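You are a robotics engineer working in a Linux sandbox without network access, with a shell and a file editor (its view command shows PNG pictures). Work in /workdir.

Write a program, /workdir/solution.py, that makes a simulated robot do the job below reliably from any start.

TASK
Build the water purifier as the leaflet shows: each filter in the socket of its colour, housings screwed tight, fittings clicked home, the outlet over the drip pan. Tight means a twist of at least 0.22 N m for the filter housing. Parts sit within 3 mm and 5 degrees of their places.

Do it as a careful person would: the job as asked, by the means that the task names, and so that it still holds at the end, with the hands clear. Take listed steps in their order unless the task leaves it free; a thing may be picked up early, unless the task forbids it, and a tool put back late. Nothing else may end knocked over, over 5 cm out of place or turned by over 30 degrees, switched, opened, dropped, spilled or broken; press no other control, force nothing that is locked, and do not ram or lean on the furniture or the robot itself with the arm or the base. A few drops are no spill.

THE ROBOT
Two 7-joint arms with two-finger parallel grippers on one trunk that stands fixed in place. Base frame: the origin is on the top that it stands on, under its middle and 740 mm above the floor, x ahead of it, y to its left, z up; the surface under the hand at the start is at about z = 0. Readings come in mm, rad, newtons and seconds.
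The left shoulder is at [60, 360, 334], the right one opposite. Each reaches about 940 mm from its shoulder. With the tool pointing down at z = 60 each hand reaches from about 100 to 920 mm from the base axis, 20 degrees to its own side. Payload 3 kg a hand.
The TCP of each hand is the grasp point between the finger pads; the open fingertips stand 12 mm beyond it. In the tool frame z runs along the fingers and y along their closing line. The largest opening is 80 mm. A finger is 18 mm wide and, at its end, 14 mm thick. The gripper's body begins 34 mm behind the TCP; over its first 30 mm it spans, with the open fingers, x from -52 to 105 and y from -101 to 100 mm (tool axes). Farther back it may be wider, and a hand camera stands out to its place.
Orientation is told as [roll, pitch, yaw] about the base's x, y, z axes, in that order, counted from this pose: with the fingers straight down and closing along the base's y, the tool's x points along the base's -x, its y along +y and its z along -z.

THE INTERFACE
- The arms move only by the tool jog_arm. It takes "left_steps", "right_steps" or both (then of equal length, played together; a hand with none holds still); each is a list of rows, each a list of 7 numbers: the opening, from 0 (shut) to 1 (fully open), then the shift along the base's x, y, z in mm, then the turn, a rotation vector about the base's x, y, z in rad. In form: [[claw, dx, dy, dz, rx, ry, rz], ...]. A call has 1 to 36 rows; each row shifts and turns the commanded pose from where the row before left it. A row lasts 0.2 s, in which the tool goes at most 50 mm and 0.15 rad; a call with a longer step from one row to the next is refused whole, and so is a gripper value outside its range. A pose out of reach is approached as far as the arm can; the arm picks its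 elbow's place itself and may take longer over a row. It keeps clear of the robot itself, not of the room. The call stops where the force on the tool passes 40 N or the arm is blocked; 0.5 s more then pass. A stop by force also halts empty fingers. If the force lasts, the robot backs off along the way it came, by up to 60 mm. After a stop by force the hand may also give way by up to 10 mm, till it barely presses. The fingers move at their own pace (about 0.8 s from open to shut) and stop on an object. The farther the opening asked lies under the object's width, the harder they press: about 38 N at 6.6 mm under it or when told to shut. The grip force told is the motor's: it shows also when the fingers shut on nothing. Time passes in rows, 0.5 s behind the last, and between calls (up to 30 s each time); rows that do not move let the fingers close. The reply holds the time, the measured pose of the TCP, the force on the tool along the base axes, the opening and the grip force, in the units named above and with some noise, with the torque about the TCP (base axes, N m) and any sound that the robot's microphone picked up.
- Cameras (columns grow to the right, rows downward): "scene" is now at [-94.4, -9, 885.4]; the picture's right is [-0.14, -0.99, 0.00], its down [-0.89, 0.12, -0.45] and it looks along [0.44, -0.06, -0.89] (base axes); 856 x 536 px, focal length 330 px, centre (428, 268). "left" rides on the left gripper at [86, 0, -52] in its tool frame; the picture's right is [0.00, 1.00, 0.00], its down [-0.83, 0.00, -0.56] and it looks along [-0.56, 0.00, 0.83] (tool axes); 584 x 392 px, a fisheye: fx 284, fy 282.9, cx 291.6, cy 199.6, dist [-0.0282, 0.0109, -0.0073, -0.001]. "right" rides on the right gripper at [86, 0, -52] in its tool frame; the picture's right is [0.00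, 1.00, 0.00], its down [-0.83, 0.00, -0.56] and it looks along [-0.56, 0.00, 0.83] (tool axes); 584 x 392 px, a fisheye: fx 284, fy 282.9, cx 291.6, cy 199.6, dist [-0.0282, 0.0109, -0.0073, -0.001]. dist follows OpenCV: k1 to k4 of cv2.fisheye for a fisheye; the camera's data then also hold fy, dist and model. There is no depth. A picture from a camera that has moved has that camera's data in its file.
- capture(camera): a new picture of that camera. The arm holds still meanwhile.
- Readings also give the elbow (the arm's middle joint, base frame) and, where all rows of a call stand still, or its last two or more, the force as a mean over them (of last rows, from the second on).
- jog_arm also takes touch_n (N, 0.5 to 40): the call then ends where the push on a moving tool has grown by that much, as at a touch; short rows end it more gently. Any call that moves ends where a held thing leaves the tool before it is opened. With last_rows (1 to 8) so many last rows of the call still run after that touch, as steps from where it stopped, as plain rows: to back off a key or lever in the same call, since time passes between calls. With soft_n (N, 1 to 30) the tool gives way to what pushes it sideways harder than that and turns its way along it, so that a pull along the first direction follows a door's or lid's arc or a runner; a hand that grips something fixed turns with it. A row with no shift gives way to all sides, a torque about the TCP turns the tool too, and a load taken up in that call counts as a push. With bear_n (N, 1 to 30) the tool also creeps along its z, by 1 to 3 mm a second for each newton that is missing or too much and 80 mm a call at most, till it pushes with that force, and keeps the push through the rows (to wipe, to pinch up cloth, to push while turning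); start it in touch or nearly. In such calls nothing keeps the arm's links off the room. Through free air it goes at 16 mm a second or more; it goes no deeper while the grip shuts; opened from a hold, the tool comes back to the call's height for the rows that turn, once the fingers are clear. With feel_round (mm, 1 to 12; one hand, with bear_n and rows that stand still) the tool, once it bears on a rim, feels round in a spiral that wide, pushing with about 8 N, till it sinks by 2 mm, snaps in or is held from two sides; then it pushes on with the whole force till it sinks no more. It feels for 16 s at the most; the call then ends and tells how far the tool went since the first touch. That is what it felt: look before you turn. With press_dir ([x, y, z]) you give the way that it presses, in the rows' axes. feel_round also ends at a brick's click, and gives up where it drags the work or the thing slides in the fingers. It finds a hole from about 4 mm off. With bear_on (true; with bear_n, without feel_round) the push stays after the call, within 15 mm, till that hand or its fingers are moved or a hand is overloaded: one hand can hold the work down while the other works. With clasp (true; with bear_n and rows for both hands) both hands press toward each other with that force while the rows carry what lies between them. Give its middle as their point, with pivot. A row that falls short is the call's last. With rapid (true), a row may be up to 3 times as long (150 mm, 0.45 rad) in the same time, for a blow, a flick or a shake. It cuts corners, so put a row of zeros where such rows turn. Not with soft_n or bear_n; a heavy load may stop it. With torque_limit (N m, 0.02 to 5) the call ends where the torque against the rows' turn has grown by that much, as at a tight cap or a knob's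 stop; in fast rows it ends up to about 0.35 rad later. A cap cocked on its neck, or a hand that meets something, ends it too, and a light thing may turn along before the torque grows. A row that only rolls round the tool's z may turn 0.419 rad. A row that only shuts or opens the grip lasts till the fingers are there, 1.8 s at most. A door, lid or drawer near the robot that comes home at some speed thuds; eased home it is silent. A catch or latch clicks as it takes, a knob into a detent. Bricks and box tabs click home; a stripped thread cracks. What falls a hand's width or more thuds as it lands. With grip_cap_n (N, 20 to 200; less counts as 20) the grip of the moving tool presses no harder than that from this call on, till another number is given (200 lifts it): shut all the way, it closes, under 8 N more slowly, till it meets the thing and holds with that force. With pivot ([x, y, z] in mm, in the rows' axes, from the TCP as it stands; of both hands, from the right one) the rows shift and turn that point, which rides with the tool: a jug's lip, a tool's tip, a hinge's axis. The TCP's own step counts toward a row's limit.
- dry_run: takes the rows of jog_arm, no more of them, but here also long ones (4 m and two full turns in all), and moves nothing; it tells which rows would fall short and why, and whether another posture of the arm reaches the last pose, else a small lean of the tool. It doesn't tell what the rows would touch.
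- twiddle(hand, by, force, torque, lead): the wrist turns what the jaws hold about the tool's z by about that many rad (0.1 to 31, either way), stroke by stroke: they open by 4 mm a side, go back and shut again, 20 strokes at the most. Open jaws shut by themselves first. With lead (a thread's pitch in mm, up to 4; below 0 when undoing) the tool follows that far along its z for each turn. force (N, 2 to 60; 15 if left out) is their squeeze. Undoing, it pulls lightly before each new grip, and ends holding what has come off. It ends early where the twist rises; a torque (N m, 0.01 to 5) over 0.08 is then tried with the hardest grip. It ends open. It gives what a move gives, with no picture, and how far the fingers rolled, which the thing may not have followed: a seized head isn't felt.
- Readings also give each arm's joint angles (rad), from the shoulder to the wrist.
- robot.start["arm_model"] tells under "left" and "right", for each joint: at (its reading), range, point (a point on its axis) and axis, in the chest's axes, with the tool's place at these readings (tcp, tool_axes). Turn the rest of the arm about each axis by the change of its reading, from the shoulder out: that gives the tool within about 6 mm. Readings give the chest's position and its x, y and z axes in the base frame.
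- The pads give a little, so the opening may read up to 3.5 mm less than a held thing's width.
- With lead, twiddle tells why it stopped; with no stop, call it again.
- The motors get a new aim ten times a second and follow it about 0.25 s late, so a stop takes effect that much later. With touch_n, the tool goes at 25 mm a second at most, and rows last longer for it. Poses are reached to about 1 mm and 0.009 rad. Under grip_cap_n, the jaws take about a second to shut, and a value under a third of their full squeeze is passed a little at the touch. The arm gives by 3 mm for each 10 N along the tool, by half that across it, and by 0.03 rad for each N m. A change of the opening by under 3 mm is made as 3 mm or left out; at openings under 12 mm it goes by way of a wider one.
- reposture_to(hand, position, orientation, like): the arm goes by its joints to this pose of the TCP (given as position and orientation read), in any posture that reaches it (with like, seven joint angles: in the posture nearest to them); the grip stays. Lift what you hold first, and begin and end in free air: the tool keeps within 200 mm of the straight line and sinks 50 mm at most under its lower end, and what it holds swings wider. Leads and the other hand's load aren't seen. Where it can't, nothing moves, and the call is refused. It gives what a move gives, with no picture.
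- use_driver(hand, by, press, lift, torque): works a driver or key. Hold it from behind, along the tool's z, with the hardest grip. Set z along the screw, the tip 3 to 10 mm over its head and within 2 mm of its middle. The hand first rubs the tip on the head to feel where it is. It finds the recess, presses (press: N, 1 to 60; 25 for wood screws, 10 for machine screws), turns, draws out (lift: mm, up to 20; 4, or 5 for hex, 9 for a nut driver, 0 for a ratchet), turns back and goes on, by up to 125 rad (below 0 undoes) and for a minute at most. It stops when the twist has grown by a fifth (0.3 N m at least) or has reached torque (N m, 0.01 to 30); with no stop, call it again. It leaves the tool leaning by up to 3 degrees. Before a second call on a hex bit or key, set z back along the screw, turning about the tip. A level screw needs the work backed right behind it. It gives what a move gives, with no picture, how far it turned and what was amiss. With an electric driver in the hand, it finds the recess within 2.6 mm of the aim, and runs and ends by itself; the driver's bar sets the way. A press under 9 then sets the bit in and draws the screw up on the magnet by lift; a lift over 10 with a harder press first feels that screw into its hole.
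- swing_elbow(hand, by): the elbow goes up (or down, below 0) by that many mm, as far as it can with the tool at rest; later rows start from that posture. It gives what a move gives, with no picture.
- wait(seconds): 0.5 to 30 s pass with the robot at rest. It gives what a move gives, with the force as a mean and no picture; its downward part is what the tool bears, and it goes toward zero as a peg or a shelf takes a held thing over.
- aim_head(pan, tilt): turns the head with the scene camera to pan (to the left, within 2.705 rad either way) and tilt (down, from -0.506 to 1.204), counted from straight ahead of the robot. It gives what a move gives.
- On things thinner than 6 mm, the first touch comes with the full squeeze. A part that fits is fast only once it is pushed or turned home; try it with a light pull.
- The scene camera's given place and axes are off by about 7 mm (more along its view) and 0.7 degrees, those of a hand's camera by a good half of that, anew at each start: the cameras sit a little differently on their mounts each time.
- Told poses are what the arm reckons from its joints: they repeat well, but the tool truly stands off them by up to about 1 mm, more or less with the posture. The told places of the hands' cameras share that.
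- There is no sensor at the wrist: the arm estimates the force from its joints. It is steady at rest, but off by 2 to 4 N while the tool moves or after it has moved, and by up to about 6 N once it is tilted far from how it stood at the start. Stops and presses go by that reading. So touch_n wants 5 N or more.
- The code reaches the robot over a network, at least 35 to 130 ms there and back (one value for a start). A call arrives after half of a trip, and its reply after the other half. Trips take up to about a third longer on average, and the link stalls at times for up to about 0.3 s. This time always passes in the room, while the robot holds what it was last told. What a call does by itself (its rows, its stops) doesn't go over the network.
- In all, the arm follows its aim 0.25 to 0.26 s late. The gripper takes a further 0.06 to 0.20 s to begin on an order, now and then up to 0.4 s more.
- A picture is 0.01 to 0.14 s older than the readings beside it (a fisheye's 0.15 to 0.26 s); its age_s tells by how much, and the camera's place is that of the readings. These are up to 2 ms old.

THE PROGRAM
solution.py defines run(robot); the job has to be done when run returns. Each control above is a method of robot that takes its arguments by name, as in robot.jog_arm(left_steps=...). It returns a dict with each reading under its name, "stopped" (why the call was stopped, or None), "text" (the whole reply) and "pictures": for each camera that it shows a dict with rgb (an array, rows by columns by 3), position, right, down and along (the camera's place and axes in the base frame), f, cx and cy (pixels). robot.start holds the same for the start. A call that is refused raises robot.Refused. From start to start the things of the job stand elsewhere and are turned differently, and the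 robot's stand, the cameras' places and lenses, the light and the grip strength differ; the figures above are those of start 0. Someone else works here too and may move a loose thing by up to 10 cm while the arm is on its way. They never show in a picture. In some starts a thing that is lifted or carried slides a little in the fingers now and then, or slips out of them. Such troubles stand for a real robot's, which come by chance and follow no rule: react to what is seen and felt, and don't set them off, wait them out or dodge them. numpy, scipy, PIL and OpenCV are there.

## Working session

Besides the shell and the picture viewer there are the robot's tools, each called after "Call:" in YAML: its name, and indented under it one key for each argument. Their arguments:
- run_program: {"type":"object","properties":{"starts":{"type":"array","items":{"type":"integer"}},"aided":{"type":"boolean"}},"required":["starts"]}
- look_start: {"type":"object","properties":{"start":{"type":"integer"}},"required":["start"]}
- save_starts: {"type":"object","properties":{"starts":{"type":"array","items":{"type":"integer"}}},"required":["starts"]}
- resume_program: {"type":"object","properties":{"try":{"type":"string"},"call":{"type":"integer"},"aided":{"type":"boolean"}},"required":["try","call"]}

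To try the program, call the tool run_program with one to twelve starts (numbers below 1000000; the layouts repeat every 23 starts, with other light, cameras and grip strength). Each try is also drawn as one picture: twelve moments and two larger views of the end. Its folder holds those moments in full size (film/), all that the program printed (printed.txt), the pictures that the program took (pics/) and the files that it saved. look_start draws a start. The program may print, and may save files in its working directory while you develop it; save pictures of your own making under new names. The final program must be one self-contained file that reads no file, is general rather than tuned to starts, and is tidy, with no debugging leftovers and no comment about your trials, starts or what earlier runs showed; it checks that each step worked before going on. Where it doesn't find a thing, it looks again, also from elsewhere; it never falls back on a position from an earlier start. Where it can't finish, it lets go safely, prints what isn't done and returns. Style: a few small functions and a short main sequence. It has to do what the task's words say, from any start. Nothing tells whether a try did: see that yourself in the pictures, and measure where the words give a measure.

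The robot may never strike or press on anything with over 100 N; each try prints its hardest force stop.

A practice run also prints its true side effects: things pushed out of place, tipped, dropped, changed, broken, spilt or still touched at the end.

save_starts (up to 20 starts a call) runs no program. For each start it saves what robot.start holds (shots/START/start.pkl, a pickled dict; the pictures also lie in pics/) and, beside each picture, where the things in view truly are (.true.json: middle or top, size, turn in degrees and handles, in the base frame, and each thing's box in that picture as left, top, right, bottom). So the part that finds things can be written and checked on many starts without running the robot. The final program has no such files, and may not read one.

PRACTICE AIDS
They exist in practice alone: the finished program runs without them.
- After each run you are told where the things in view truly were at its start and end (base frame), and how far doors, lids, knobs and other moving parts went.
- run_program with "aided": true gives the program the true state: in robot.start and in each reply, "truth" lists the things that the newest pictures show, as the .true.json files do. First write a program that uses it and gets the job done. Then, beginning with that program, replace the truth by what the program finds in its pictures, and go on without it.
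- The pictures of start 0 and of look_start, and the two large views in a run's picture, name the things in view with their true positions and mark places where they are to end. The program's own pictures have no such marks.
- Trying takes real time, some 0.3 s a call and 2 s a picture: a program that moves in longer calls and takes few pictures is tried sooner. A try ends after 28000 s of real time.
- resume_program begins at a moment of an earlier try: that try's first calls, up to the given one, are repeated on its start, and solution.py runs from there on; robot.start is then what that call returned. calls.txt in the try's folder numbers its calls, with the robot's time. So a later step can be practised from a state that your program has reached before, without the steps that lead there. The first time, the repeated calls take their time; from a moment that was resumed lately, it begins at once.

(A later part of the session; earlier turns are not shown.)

View /workdir/v/a.png

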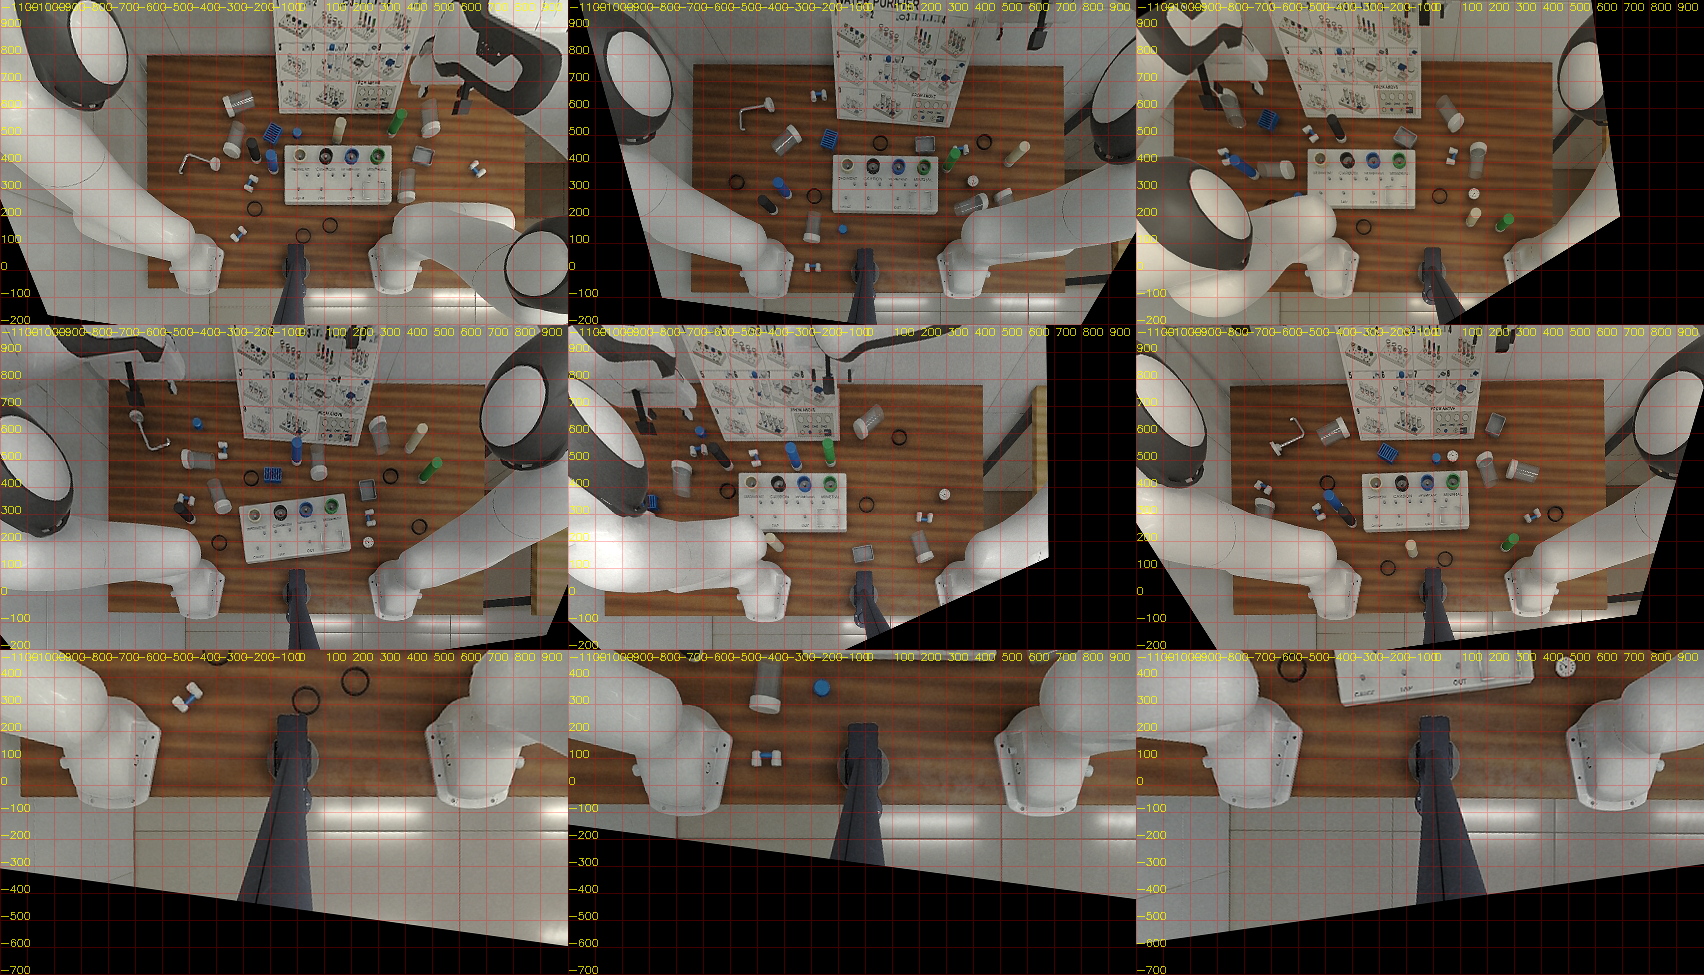

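View /workdir/v/b.png

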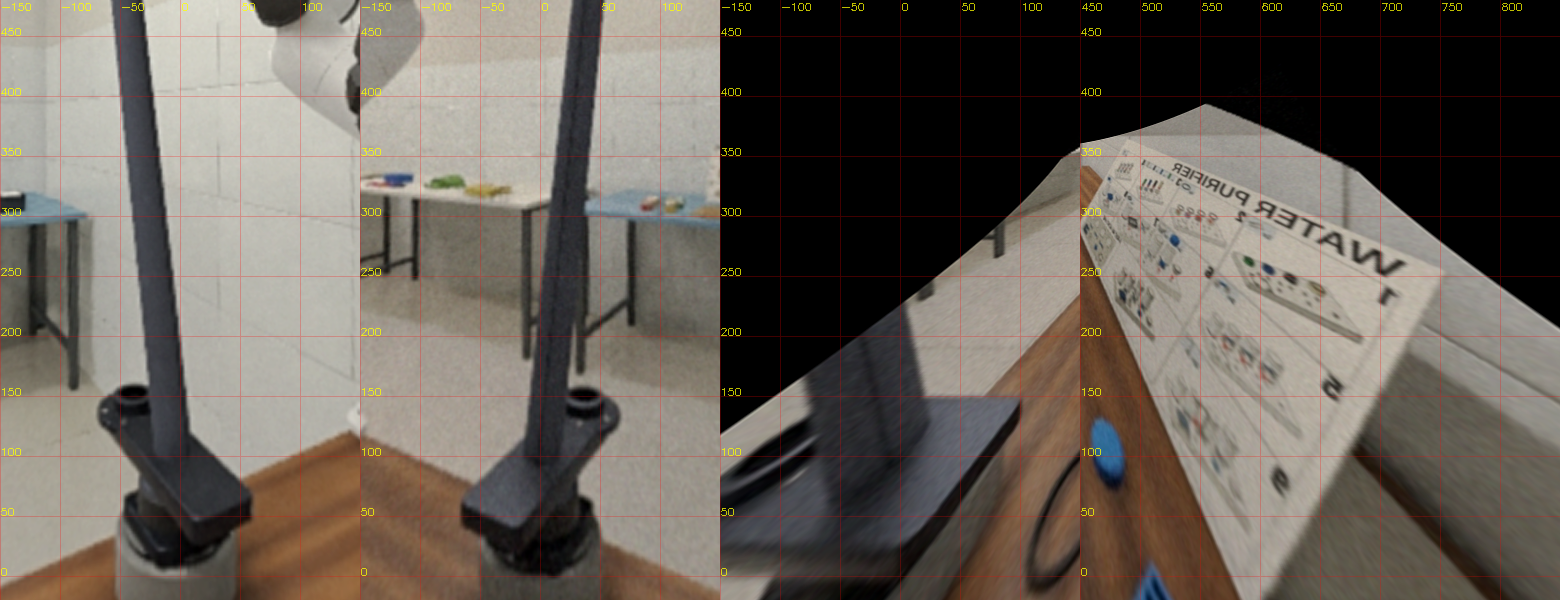

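Call:
run_program:
  starts: [0,23,46]
  aided: true

```text
start 0: the program ran to its end; ended at 56 s after 9 calls; force stops 0; side effects: none; picture: runs/011_start0/film.png
truly, at the start (base frame, mm): purifier base middle [335.0, -150.0, 31.0], turned -90.0 degrees; gasket middle [222.0, 152.0, 4.0], turned 126.0 degrees; sediment filter middle [475.0, -150.0, 48.0], turned -61.0 degrees; gasket middle [162.0, -126.0, 4.0], turned -73.0 degrees; carbon filter middle [407.0, 145.0, 48.0], turned -2.0 degrees; gasket middle [123.0, -27.0, 4.0], turned 76.0 degrees; membrane filter middle [368.0, 82.0, 48.0], turned -120.0 degrees; gasket middle [143.0, -585.0, 4.0], turned 117.0 degrees; mineral filter middle [503.0, -351.0, 48.0], turned 84.0 degrees; drip pan middle [412.0, -464.0, 9.0], turned 74.0 degrees; drip grid middle [491.0, 84.0, 10.0], turned -29.0 degrees; filter housing middle [458.0, 217.0, 29.0], turned -17.0 degrees; filter housing middle [535.0, -479.0, 29.0], turned 6.0 degrees; filter housing middle [589.0, 202.0, 29.0], turned -70.0 degrees; filter housing middle [293.0, -397.0, 29.0], turned -3.0 degrees; pressure gauge middle [176.0, -374.0, 13.0], turned -160.0 degrees
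truly, at the end (base frame, mm): purifier base middle [335.0, -150.0, 31.0], turned -90.0 degrees; gasket middle [222.0, 152.0, 4.0], turned 126.0 degrees; sediment filter middle [475.0, -150.0, 48.0], turned -61.0 degrees; gasket middle [162.0, -126.0, 4.0], turned -73.0 degrees; carbon filter middle [407.0, 145.0, 48.0], turned -2.0 degrees; gasket middle [123.0, -27.0, 4.0], turned 76.0 degrees; membrane filter middle [368.0, 82.0, 48.0], turned -120.0 degrees; gasket middle [143.0, -585.0, 4.0], turned 117.0 degrees; mineral filter middle [503.0, -351.0, 48.0], turned 84.0 degrees; drip pan middle [412.0, -464.0, 9.0], turned 74.0 degrees; drip grid middle [491.0, 84.0, 10.0], turned -29.0 degrees; filter housing middle [458.0, 217.0, 29.0], turned -17.0 degrees; filter housing middle [535.0, -479.0, 29.0], turned 6.0 degrees; filter housing middle [589.0, 202.0, 29.0], turned -70.0 degrees; filter housing middle [293.0, -397.0, 29.0], turned -3.0 degrees; pressure gauge middle [176.0, -374.0, 13.0], turned -160.0 degrees
start 7574.014654874802 1900 /workdir/runs/011_start0
waited 11.968912839889526
cap 2.5511081218719482
jog 9.535099506378174 7598.069858312607

start 23: the program ran to its end; ended at 55 s after 9 calls; force stops 0; side effects: none; picture: runs/011_start23/film.png
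truly, at the start (base frame, mm): purifier base middle [335.0, -150.0, 31.0], turned -90.0 degrees; gasket middle [222.0, 152.0, 4.0], turned 126.0 degrees; sediment filter middle [475.0, -150.0, 48.0], turned -60.0 degrees; gasket middle [162.0, -126.0, 4.0], turned -73.0 degrees; carbon filter middle [407.0, 145.0, 48.0], turned -2.0 degrees; gasket middle [123.0, -27.0, 4.0], turned 76.0 degrees; membrane filter middle [368.0, 82.0, 48.0], turned -120.0 degrees; gasket middle [144.0, -585.0, 4.0], turned 117.0 degrees; mineral filter middle [503.0, -351.0, 48.0], turned 84.0 degrees; drip pan middle [412.0, -464.0, 9.0], turned 74.0 degrees; drip grid middle [491.0, 84.0, 10.0], turned -29.0 degrees; filter housing middle [458.0, 217.0, 29.0], turned -17.0 degrees; filter housing middle [535.0, -478.0, 29.0], turned 6.0 degrees; filter housing middle [589.0, 202.0, 29.0], turned -70.0 degrees; filter housing middle [294.0, -397.0, 29.0], turned -3.0 degrees; pressure gauge middle [176.0, -374.0, 13.0], turned -160.0 degrees
truly, at the end (base frame, mm): purifier base middle [335.0, -150.0, 31.0], turned -90.0 degrees; gasket middle [222.0, 152.0, 4.0], turned 126.0 degrees; sediment filter middle [475.0, -150.0, 48.0], turned -60.0 degrees; gasket middle [162.0, -126.0, 4.0], turned -73.0 degrees; carbon filter middle [407.0, 145.0, 48.0], turned -2.0 degrees; gasket middle [123.0, -27.0, 4.0], turned 76.0 degrees; membrane filter middle [368.0, 82.0, 48.0], turned -120.0 degrees; gasket middle [144.0, -585.0, 4.0], turned 117.0 degrees; mineral filter middle [503.0, -351.0, 48.0], turned 84.0 degrees; drip pan middle [412.0, -464.0, 9.0], turned 74.0 degrees; drip grid middle [491.0, 84.0, 10.0], turned -29.0 degrees; filter housing middle [458.0, 217.0, 29.0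], turned -17.0 degrees; filter housing middle [535.0, -478.0, 29.0], turned 6.0 degrees; filter housing middle [589.0, 202.0, 29.0], turned -70.0 degrees; filter housing middle [294.0, -397.0, 29.0], turned -3.0 degrees; pressure gauge middle [176.0, -374.0, 13.0], turned -160.0 degrees
start 7573.941382646561 1896 /workdir/runs/011_start23
waited 12.095253705978394
cap 2.214557647705078
jog 9.473975419998169 7597.7252378463745

start 46: the program ran to its end; ended at 56 s after 9 calls; force stops 0; side effects: none; picture: runs/011_start46/film.png
truly, at the start (base frame, mm): purifier base middle [335.0, -150.0, 31.0], turned -90.0 degrees; gasket middle [222.0, 152.0, 4.0], turned 126.0 degrees; sediment filter middle [475.0, -150.0, 48.0], turned -60.0 degrees; gasket middle [162.0, -126.0, 4.0], turned -73.0 degrees; carbon filter middle [407.0, 145.0, 48.0], turned -2.0 degrees; gasket middle [123.0, -27.0, 4.0], turned 76.0 degrees; membrane filter middle [368.0, 82.0, 48.0], turned -120.0 degrees; mineral filter middle [503.0, -351.0, 48.0], turned 84.0 degrees; drip pan middle [412.0, -464.0, 9.0], turned 74.0 degrees; drip grid middle [491.0, 84.0, 10.0], turned -29.0 degrees; filter housing middle [458.0, 217.0, 29.0], turned -17.0 degrees; filter housing middle [535.0, -478.0, 29.0], turned 6.0 degrees; filter housing middle [589.0, 202.0, 29.0], turned -70.0 degrees; filter housing middle [294.0, -397.0, 29.0], turned -3.0 degrees; pressure gauge middle [176.0, -374.0, 13.0], turned -160.0 degrees; flow knob middle [495.0, -4.0, 10.0], turned 88.0 degrees
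truly, at the end (base frame, mm): purifier base middle [335.0, -150.0, 31.0], turned -90.0 degrees; gasket middle [222.0, 152.0, 4.0], turned 126.0 degrees; sediment filter middle [475.0, -150.0, 48.0], turned -60.0 degrees; gasket middle [162.0, -126.0, 4.0], turned -73.0 degrees; carbon filter middle [407.0, 145.0, 48.0], turned -2.0 degrees; gasket middle [123.0, -27.0, 4.0], turned 76.0 degrees; membrane filter middle [368.0, 82.0, 48.0], turned -120.0 degrees; mineral filter middle [503.0, -351.0, 48.0], turned 84.0 degrees; drip pan middle [412.0, -464.0, 9.0], turned 74.0 degrees; drip grid middle [491.0, 84.0, 10.0], turned -29.0 degrees; filter housing middle [458.0, 217.0, 29.0], turned -17.0 degrees; filter housing middle [535.0, -478.0, 29.0], turned 6.0 degrees; filter housing middle [589.0, 202.0, 29.0], turned -70.0 degrees; filter housing middle [294.0, -397.0, 29.0], turned -3.0 degrees; pressure gauge middle [176.0, -374.0, 13.0], turned -160.0 degrees; flow knob middle [495.0, -4.0, 10.0], turned 88.0 degrees
start 7574.366411685944 1897 /workdir/runs/011_start46
waited 12.11183786392212
cap 2.7021892070770264
jog 9.567546606063843 7598.748061656952
```

```bash
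cd /workdir; ls; wc -l *.py src/*.py
```

```text
__pycache__
basem.py
cal8.pkl
fitbase.py
fitbase2.py
fitbase3.py
fitp.py
fp2.py
fp3.py
kin.py
lst.py
mont.py
mount0r.npy
ortho.py
pics
pk.py
room.py
runs
shots
solution.py
src
start0
v
vis0.py
xlib.py
   21 basem.py
   34 fitbase.py
   18 fitbase2.py
   11 fitbase3.py
   35 fitp.py
   12 fp2.py
   15 fp3.py
   44 kin.py
   10 lst.py
   19 mont.py
   19 ortho.py
   17 pk.py
   29 room.py
    9 solution.py
   85 vis0.py
   72 xlib.py
    8 src/00_head.py
  115 src/10_geom.py
  573 total
```

```bash
cd /workdir; cat kin.py xlib.py src/00_head.py src/10_geom.py
```

```text
import numpy as np
from scipy.spatial.transform import Rotation as Rot
LIM=np.array([[-2.86234, 2.86234], [-1.72788, 1.72788], [-2.86234, 2.86234], [0.10472, 3.03687], [-2.86234, 2.86234], [-0.57596, 3.12414], [-3.64774, 2.07694]])
SH=np.array([60.,-360,334]); UP=np.array([82.5,0,316]); FO=np.array([-82.5,0,384]); HA=np.array([-88.,0,207])
MIR={'right':np.ones(3),'left':np.array([1.,-1,1])}
def rot(i,a):
    a=np.asarray(a,float); R=np.zeros(a.shape+(3,3)); j,k=(i+1)%3,(i+2)%3
    R[...,i,i]=1; R[...,j,j]=R[...,k,k]=np.cos(a); R[...,k,j]=np.sin(a); R[...,j,k]=-np.sin(a); return R
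def fk(h,q):
    q=np.asarray(q,float); m=MIR[h]
    R=np.eye(3); Rs=[]
    for i in range(7): R=R@rot(2-i%2,q[...,i]); Rs.append(R)
    E=SH+Rs[2]@UP; W=E+Rs[3]@FO; P=W+Rs[5]@HA
    return P*m, Rs[6]*m[:,None]*m, E*m, W*m
def ik(h,p,R,n=96):
    m=MIR[h]; p=np.asarray(p)*m; R=R*m[:,None]*m
    q7=np.linspace(*LIM[6],n); R6=R@rot(2,-q7); W=p-R6@HA
    d2=((W-SH)**2).sum(-1); a,b=np.linalg.norm(UP),np.linalg.norm(FO)
    with np.errstate(invalid='ignore'):
        q4=np.arccos((d2-a*a-b*b)/(2*a*b))+np.arctan2(UP[0],UP[2])-np.arctan2(FO[0],FO[2])
        u=-(FO+rot(1,-q4)@UP); v=np.einsum('nji,nj->ni',R6,SH-W)
        out=[]
        for s in(1,-1):
            q6=np.arctan2(-v[:,0],v[:,2])+s*np.arccos(u[:,2]/np.hypot(v[:,0],v[:,2]))
            q6=(q6+1.8)%(2*np.pi)-1.8
            w=np.einsum('nij,nj->ni',rot(1,q6),v)
            q5=(np.arctan2(u[:,1],u[:,0])-np.arctan2(w[:,1],w[:,0])+np.pi)%(2*np.pi)-np.pi
            R3=R6@rot(1,-q6)@rot(2,-q5)@rot(1,-q4)
            for t in(1,-1):
                out.append(np.stack([np.arctan2(t*R3[:,1,2],t*R3[:,0,2]),t*np.arccos(R3[:,2,2]),np.arctan2(t*R3[:,2,1],-t*R3[:,2,0]),q4,q5,q6,q7],1))
    Q=np.concatenate(out)
    return Q[((Q>LIM[:,0])&(Q<LIM[:,1])).all(1)]
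def best(h,p,R):
    Q=ik(h,p,R,400)
    mg=np.minimum(Q-LIM[:,0],LIM[:,1]-Q).min(1)
    c=Q[:,2]**2+0.1*Q[:,0]**2+0.2*Q[:,4]**2+5*np.maximum(0,.3-mg)
    return Q[c.argmin()]
if __name__=='__main__':
    import pickle
    for s in range(6):
        st=pickle.load(open(f'shots/{s}/start.pkl','rb'))
        for h in('left','right'):
            P,R,E,W=fk(h,st[h+'_joint angles']); print(P-st[h+'_position'],E-st[h+'_elbow'],st['chest position'])
            Q=ik(h,P,R); print(len(Q),np.abs(fk(h,Q)[0]-P).max(),np.abs(fk(h,Q)[1]-R).max())
import numpy as np, pickle, time
from scipy.spatial.transform import Rotation as Rot
R0=np.diag([-1.,1,-1])
def rpy(o): return Rot.from_euler('xyz',o).as_matrix()@R0
def torpy(R): return Rot.from_matrix(R@R0).as_euler('xyz')
def rv(v): return Rot.from_rotvec(v).as_matrix()
def Rz(a): return rv([0,0,a])
def Ry(a): return rv([0,a,0])
def Rx(a): return rv([a,0,0])
class X:
    def __init__(s,robot):
        s.r=robot; s.last=robot.start; s.n=0
        s.claw={h:min(1,robot.start[h+'_finger_gap']/80) for h in('left','right')}
    def pose(s,h): return np.array(s.last[h+'_position']),rpy(s.last[h+'_orientation'])
    def call(s,name,**k):
        s.last=getattr(s.r,name)(**k); return s.last
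    def show(s,h,tag=''):
        L=s.last
        print(tag,'t',L['time'],L[h+'_position'],L[h+'_orientation'],'F',L[h+'_force'],'M',L[h+'_moment'],'gap',L[h+'_finger_gap'],L[h+'_finger_force'],'stop',L['stopped'],[l for l in L['text'].split('\n') if not l.startswith(('left_','right_','time','chest','head'))])
    def go(s,h,p=None,R=None,claw=None,step=40,rstep=0.13,**k):
        p0,Ra=s.pose(h)
        p=p0 if p is None else np.array(p,float); R=Ra if R is None else R
        if claw is not None: s.claw[h]=claw
        w=Rot.from_matrix(R@Ra.T).as_rotvec(); d=p-p0
        n=int(max(1,np.ceil(np.linalg.norm(d)/step),np.ceil(np.linalg.norm(w)/rstep)))
        rows=[[s.claw[h],*(d/n),*(w/n)]]*n
        while rows:
            r=s.call('jog_arm',**{h+'_steps':[[float(x) for x in q] for q in rows[:36]]},**k); rows=rows[36:]
            if r['stopped']: print("STOP",r["stopped"][:90]); break
        return r
    def rel(s,h,d,**k): return s.go(h,s.pose(h)[0]+np.array(d,float),**k)
    def grip(s,h,c,**k):
        s.claw[h]=c
        return s.call('jog_arm',**{h+'_steps':[[c,0,0,0,0,0,0]]},**k)
    def cap(s,c,name=None):
        r=s.r.capture(camera=c)
        if name: pickle.dump(r,open(name+'.pkl','wb'))
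        return r['pictures'][c]
    def lookat(s,h,target,dist,yaw,elev,**k):
        # camera looks along direction (yaw, elev below horizontal) at target
        R=Rz(yaw)@Ry(elev-np.arctan2(.8258,.5639))@R0
        a=R@np.array([-.5639,0,.8258])
        p=np.array(target)-a*dist-R@np.array([86,0,-52])
        return s.go(h,p,R,**k)
import kin
def _jump(s,h,p,R,q=None):
    if q is None:
        if not len(kin.ik(h,p,R,400)): print('NOIK',np.round(p)); return None
        q=kin.best(h,p,R)
    t=s.last['time']; q0=np.array(s.last[h+'_joint angles'])
    try: r=s.call('reposture_to',hand=h,position=[float(v) for v in p],orientation=[float(v) for v in torpy(R)],like=[float(v) for v in q])
    except s.r.Refused as e:
        print('REFUSED',np.round(p),e); return None
    if s.verbose: print('jump',h,'dt %.1f'%(r['time']-t),'maxdq %.2f'%np.abs(q-q0).max(),'perr',np.round(np.array(r[h+'_position'])-p,1),'qerr',np.round(np.array(r[h+'_joint angles'])-q,2),'fk',np.round(kin.fk(h,r[h+'_joint angles'])[0]-r[h+'_position'],1),r['stopped'])
    return r
X.jump=_jump; X.verbose=True
def campose(target,dist,yaw,elev,roll=0):
    R=Rz(yaw)@Ry(elev)@Rx(roll)@Ry(-np.arctan2(.8258,.5639))@R0
    return np.array(target)-R@np.array([-.5639,0,.8258])*dist-R@np.array([86,0,-52]),R
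def _cap(s,h,n):
    r=s.r.capture(camera=h); r['state']=s.last; pickle.dump(r,open(n+'.pkl','wb')); return r
X.snap=_cap
def _show(s,h,tag=''):
    L=s.last
    ex=[l[:150] for l in L["text"].split("\n") if not l.startswith(("stops so far","stopped in row",'left_','right_','time','chest','head')) and 'joints allow' not in l]
    print(tag,'t',L['time'],L[h+'_position'],L[h+'_orientation'],'F',L[h+'_force'],'M',L[h+'_moment'],'g',L[h+'_finger_gap'],L[h+'_finger_force'],ex or '')
X.show=_show
def _truth(s,name,near,cam='scene'):
    r=s.r.capture(camera=cam); c=[t for t in r['truth'] if name in t['name']]
    if not c: print('  truth: none'); return
    t=min(c,key=lambda t:np.hypot(t['centre'][0]-near[0],t['centre'][1]-near[1])); print('  truth',t['name'],t['centre'],t['size'],t['yaw'],t['tilt'],t['foot_top_z']); return t
X.truth=_truth
import itertools

import cv2
import numpy as np
from numpy.linalg import inv, norm
from scipy.spatial.transform import Rotation


# ---------------------------------------------------------------- frames

def rot(axis, angle):
    """Rotation matrices about x, y or z (0, 1, 2), for one angle or an array of them."""
    angle = np.asarray(angle, float)
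    R = np.zeros(angle.shape + (3, 3))
    j, k = (axis + 1) % 3, (axis + 2) % 3
    R[..., axis, axis] = 1
    R[..., j, j] = R[..., k, k] = np.cos(angle)
    R[..., k, j], R[..., j, k] = np.sin(angle), -np.sin(angle)
    return R


def frame(p=(0, 0, 0), R=np.eye(3)):
    p, R = np.asarray(p, float), np.asarray(R, float)
    T = np.zeros(np.broadcast_shapes(p.shape[:-1], R.shape[:-2]) + (4, 4))
    T[..., :3, :3], T[..., :3, 3], T[..., 3, 3] = R, p, 1
    return T


def shift(x=0., y=0., z=0.):
    return frame((x, y, z))


def turn(axis, angle):
    return frame(R=rot(axis, angle))


def nudge(v):
    """The frame of a shift and a rotation vector, six numbers."""
    return frame(v[:3], cv2.Rodrigues(np.array(v[3:6], float))[0])


def rotvec(R):
    return Rotation.from_matrix(R[..., :3, :3]).as_rotvec()


def apply(T, points):
    return points @ np.swapaxes(T[..., :3, :3], -1, -2) + T[..., None, :3, 3]


def unit(v):
    return v / (norm(v, axis=-1, keepdims=True) + 1e-12)


# ---------------------------------------------------------------- shapes

class Solid:
    """A box or a turned body: its distance field, and samples of its edges.

    An edge sample is a row of point, tangent, the normals of the two faces, and a flag for a sharp crease."""

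    def __init__(self, at, half, bore, edges, profile=None):
        self.at, self.half, self.bore, self.profile = at, np.array(half, float), bore, profile
        self.inverse = inv(at)
        self.edges = np.hstack([apply(at, edges[:, :3])]
                               + [edges[:, k:k + 3] @ at[:3, :3].T for k in (3, 6, 9)] + [edges[:, 12:]])

    def distance(self, points):
        p = apply(self.inverse, points)
        d = np.abs(p) - self.half
        if self.profile is not None:
            r = np.hypot(p[..., 0], p[..., 1])
            outer = r - np.interp(p[..., 2], self.profile[:, 1], self.profile[:, 0])
            d = np.stack([np.maximum(outer, self.bore - r) if self.bore else outer, d[..., 2]], -1)
        return norm(np.maximum(d, 0), axis=-1) + np.minimum(d.max(-1), 0)


def line_samples(a, b, n1, n2, sharp, step):
    count = max(1, round(norm(b - a) / step))
    points = a + np.outer((np.arange(count) + .5) / count, b - a)
    return np.hstack([points, np.tile([*unit(b - a), *n1, *n2, sharp], (count, 1))])


def box(low, high, at=np.eye(4), step=2.):
    half, axes, edges = np.subtract(high, low) / 2, np.eye(3), []
    for i, s, t in itertools.product(range(3), (-1, 1), (-1, 1)):
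        n1, n2 = s * axes[i - 1], t * axes[i - 2]
        middle, along = (n1 + n2) * half, axes[i] * half
        edges.append(line_samples(middle - along, middle + along, n1, n2, 1, step))
    return Solid(at @ frame(np.add(low, high) / 2), half, 0, np.vstack(edges))


def lathe(profile, at=np.eye(4), bore=0., step=2.):
    """A body turned about z from its outline: (radius, z) pairs from bottom to top."""
    profile = np.array(profile, float)
    middle = (profile[0, 1] + profile[-1, 1]) / 2
    profile[:, 1] -= middle
    loop = np.array([(r, 0, z) for r, z in [(bore, profile[0, 1]), *profile, (bore, profile[-1, 1])]])
    normals = np.cross([0, 1, 0], unit(np.roll(loop, -1, 0) - loop))
    facets = max(24, 2 * round(np.pi * profile[:, 0].max() / step))
    half_facet, edges = rot(2, np.pi / facets), []
    for i, (corner, n, before) in enumerate(zip(loop, normals, np.roll(normals, 1, 0))):
        if corner[0] > 0:
            edges.append([[*corner, 0, 1, 0, *before, *n, before @ n < .5]])
            if 0 < i < len(profile) and abs(n[2]) < .9:
                edges.append(line_samples(corner, loop[i + 1], half_facet @ n, n @ half_facet, 0, step))
    edges = np.vstack(edges)
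    round_about = [np.hstack([(edges[:, :12].reshape(-1, 4, 3) @ R.T).reshape(-1, 12), edges[:, 12:]])
                   for R in rot(2, np.arange(facets) * 2 * np.pi / facets)]
    radius = profile[:, 0].max()
    return Solid(at @ shift(z=middle), (radius, radius, profile[-1, 1]), bore, np.vstack(round_about), profile)


def rod(a, b, radius):
    along = np.subtract(b, a)
    R = Rotation.align_vectors([along], [[0, 0, 1]])[0].as_matrix()
    return lathe([(radius, 0), (radius, norm(along))], frame(a, R))


def distance(shape, pose, points):
    """From the points to the nearest solid of a shape (a list of solids) that stands at pose."""
    local = apply(inv(pose), points)
    return np.min([solid.distance(local) for solid in shape], axis=0)
```

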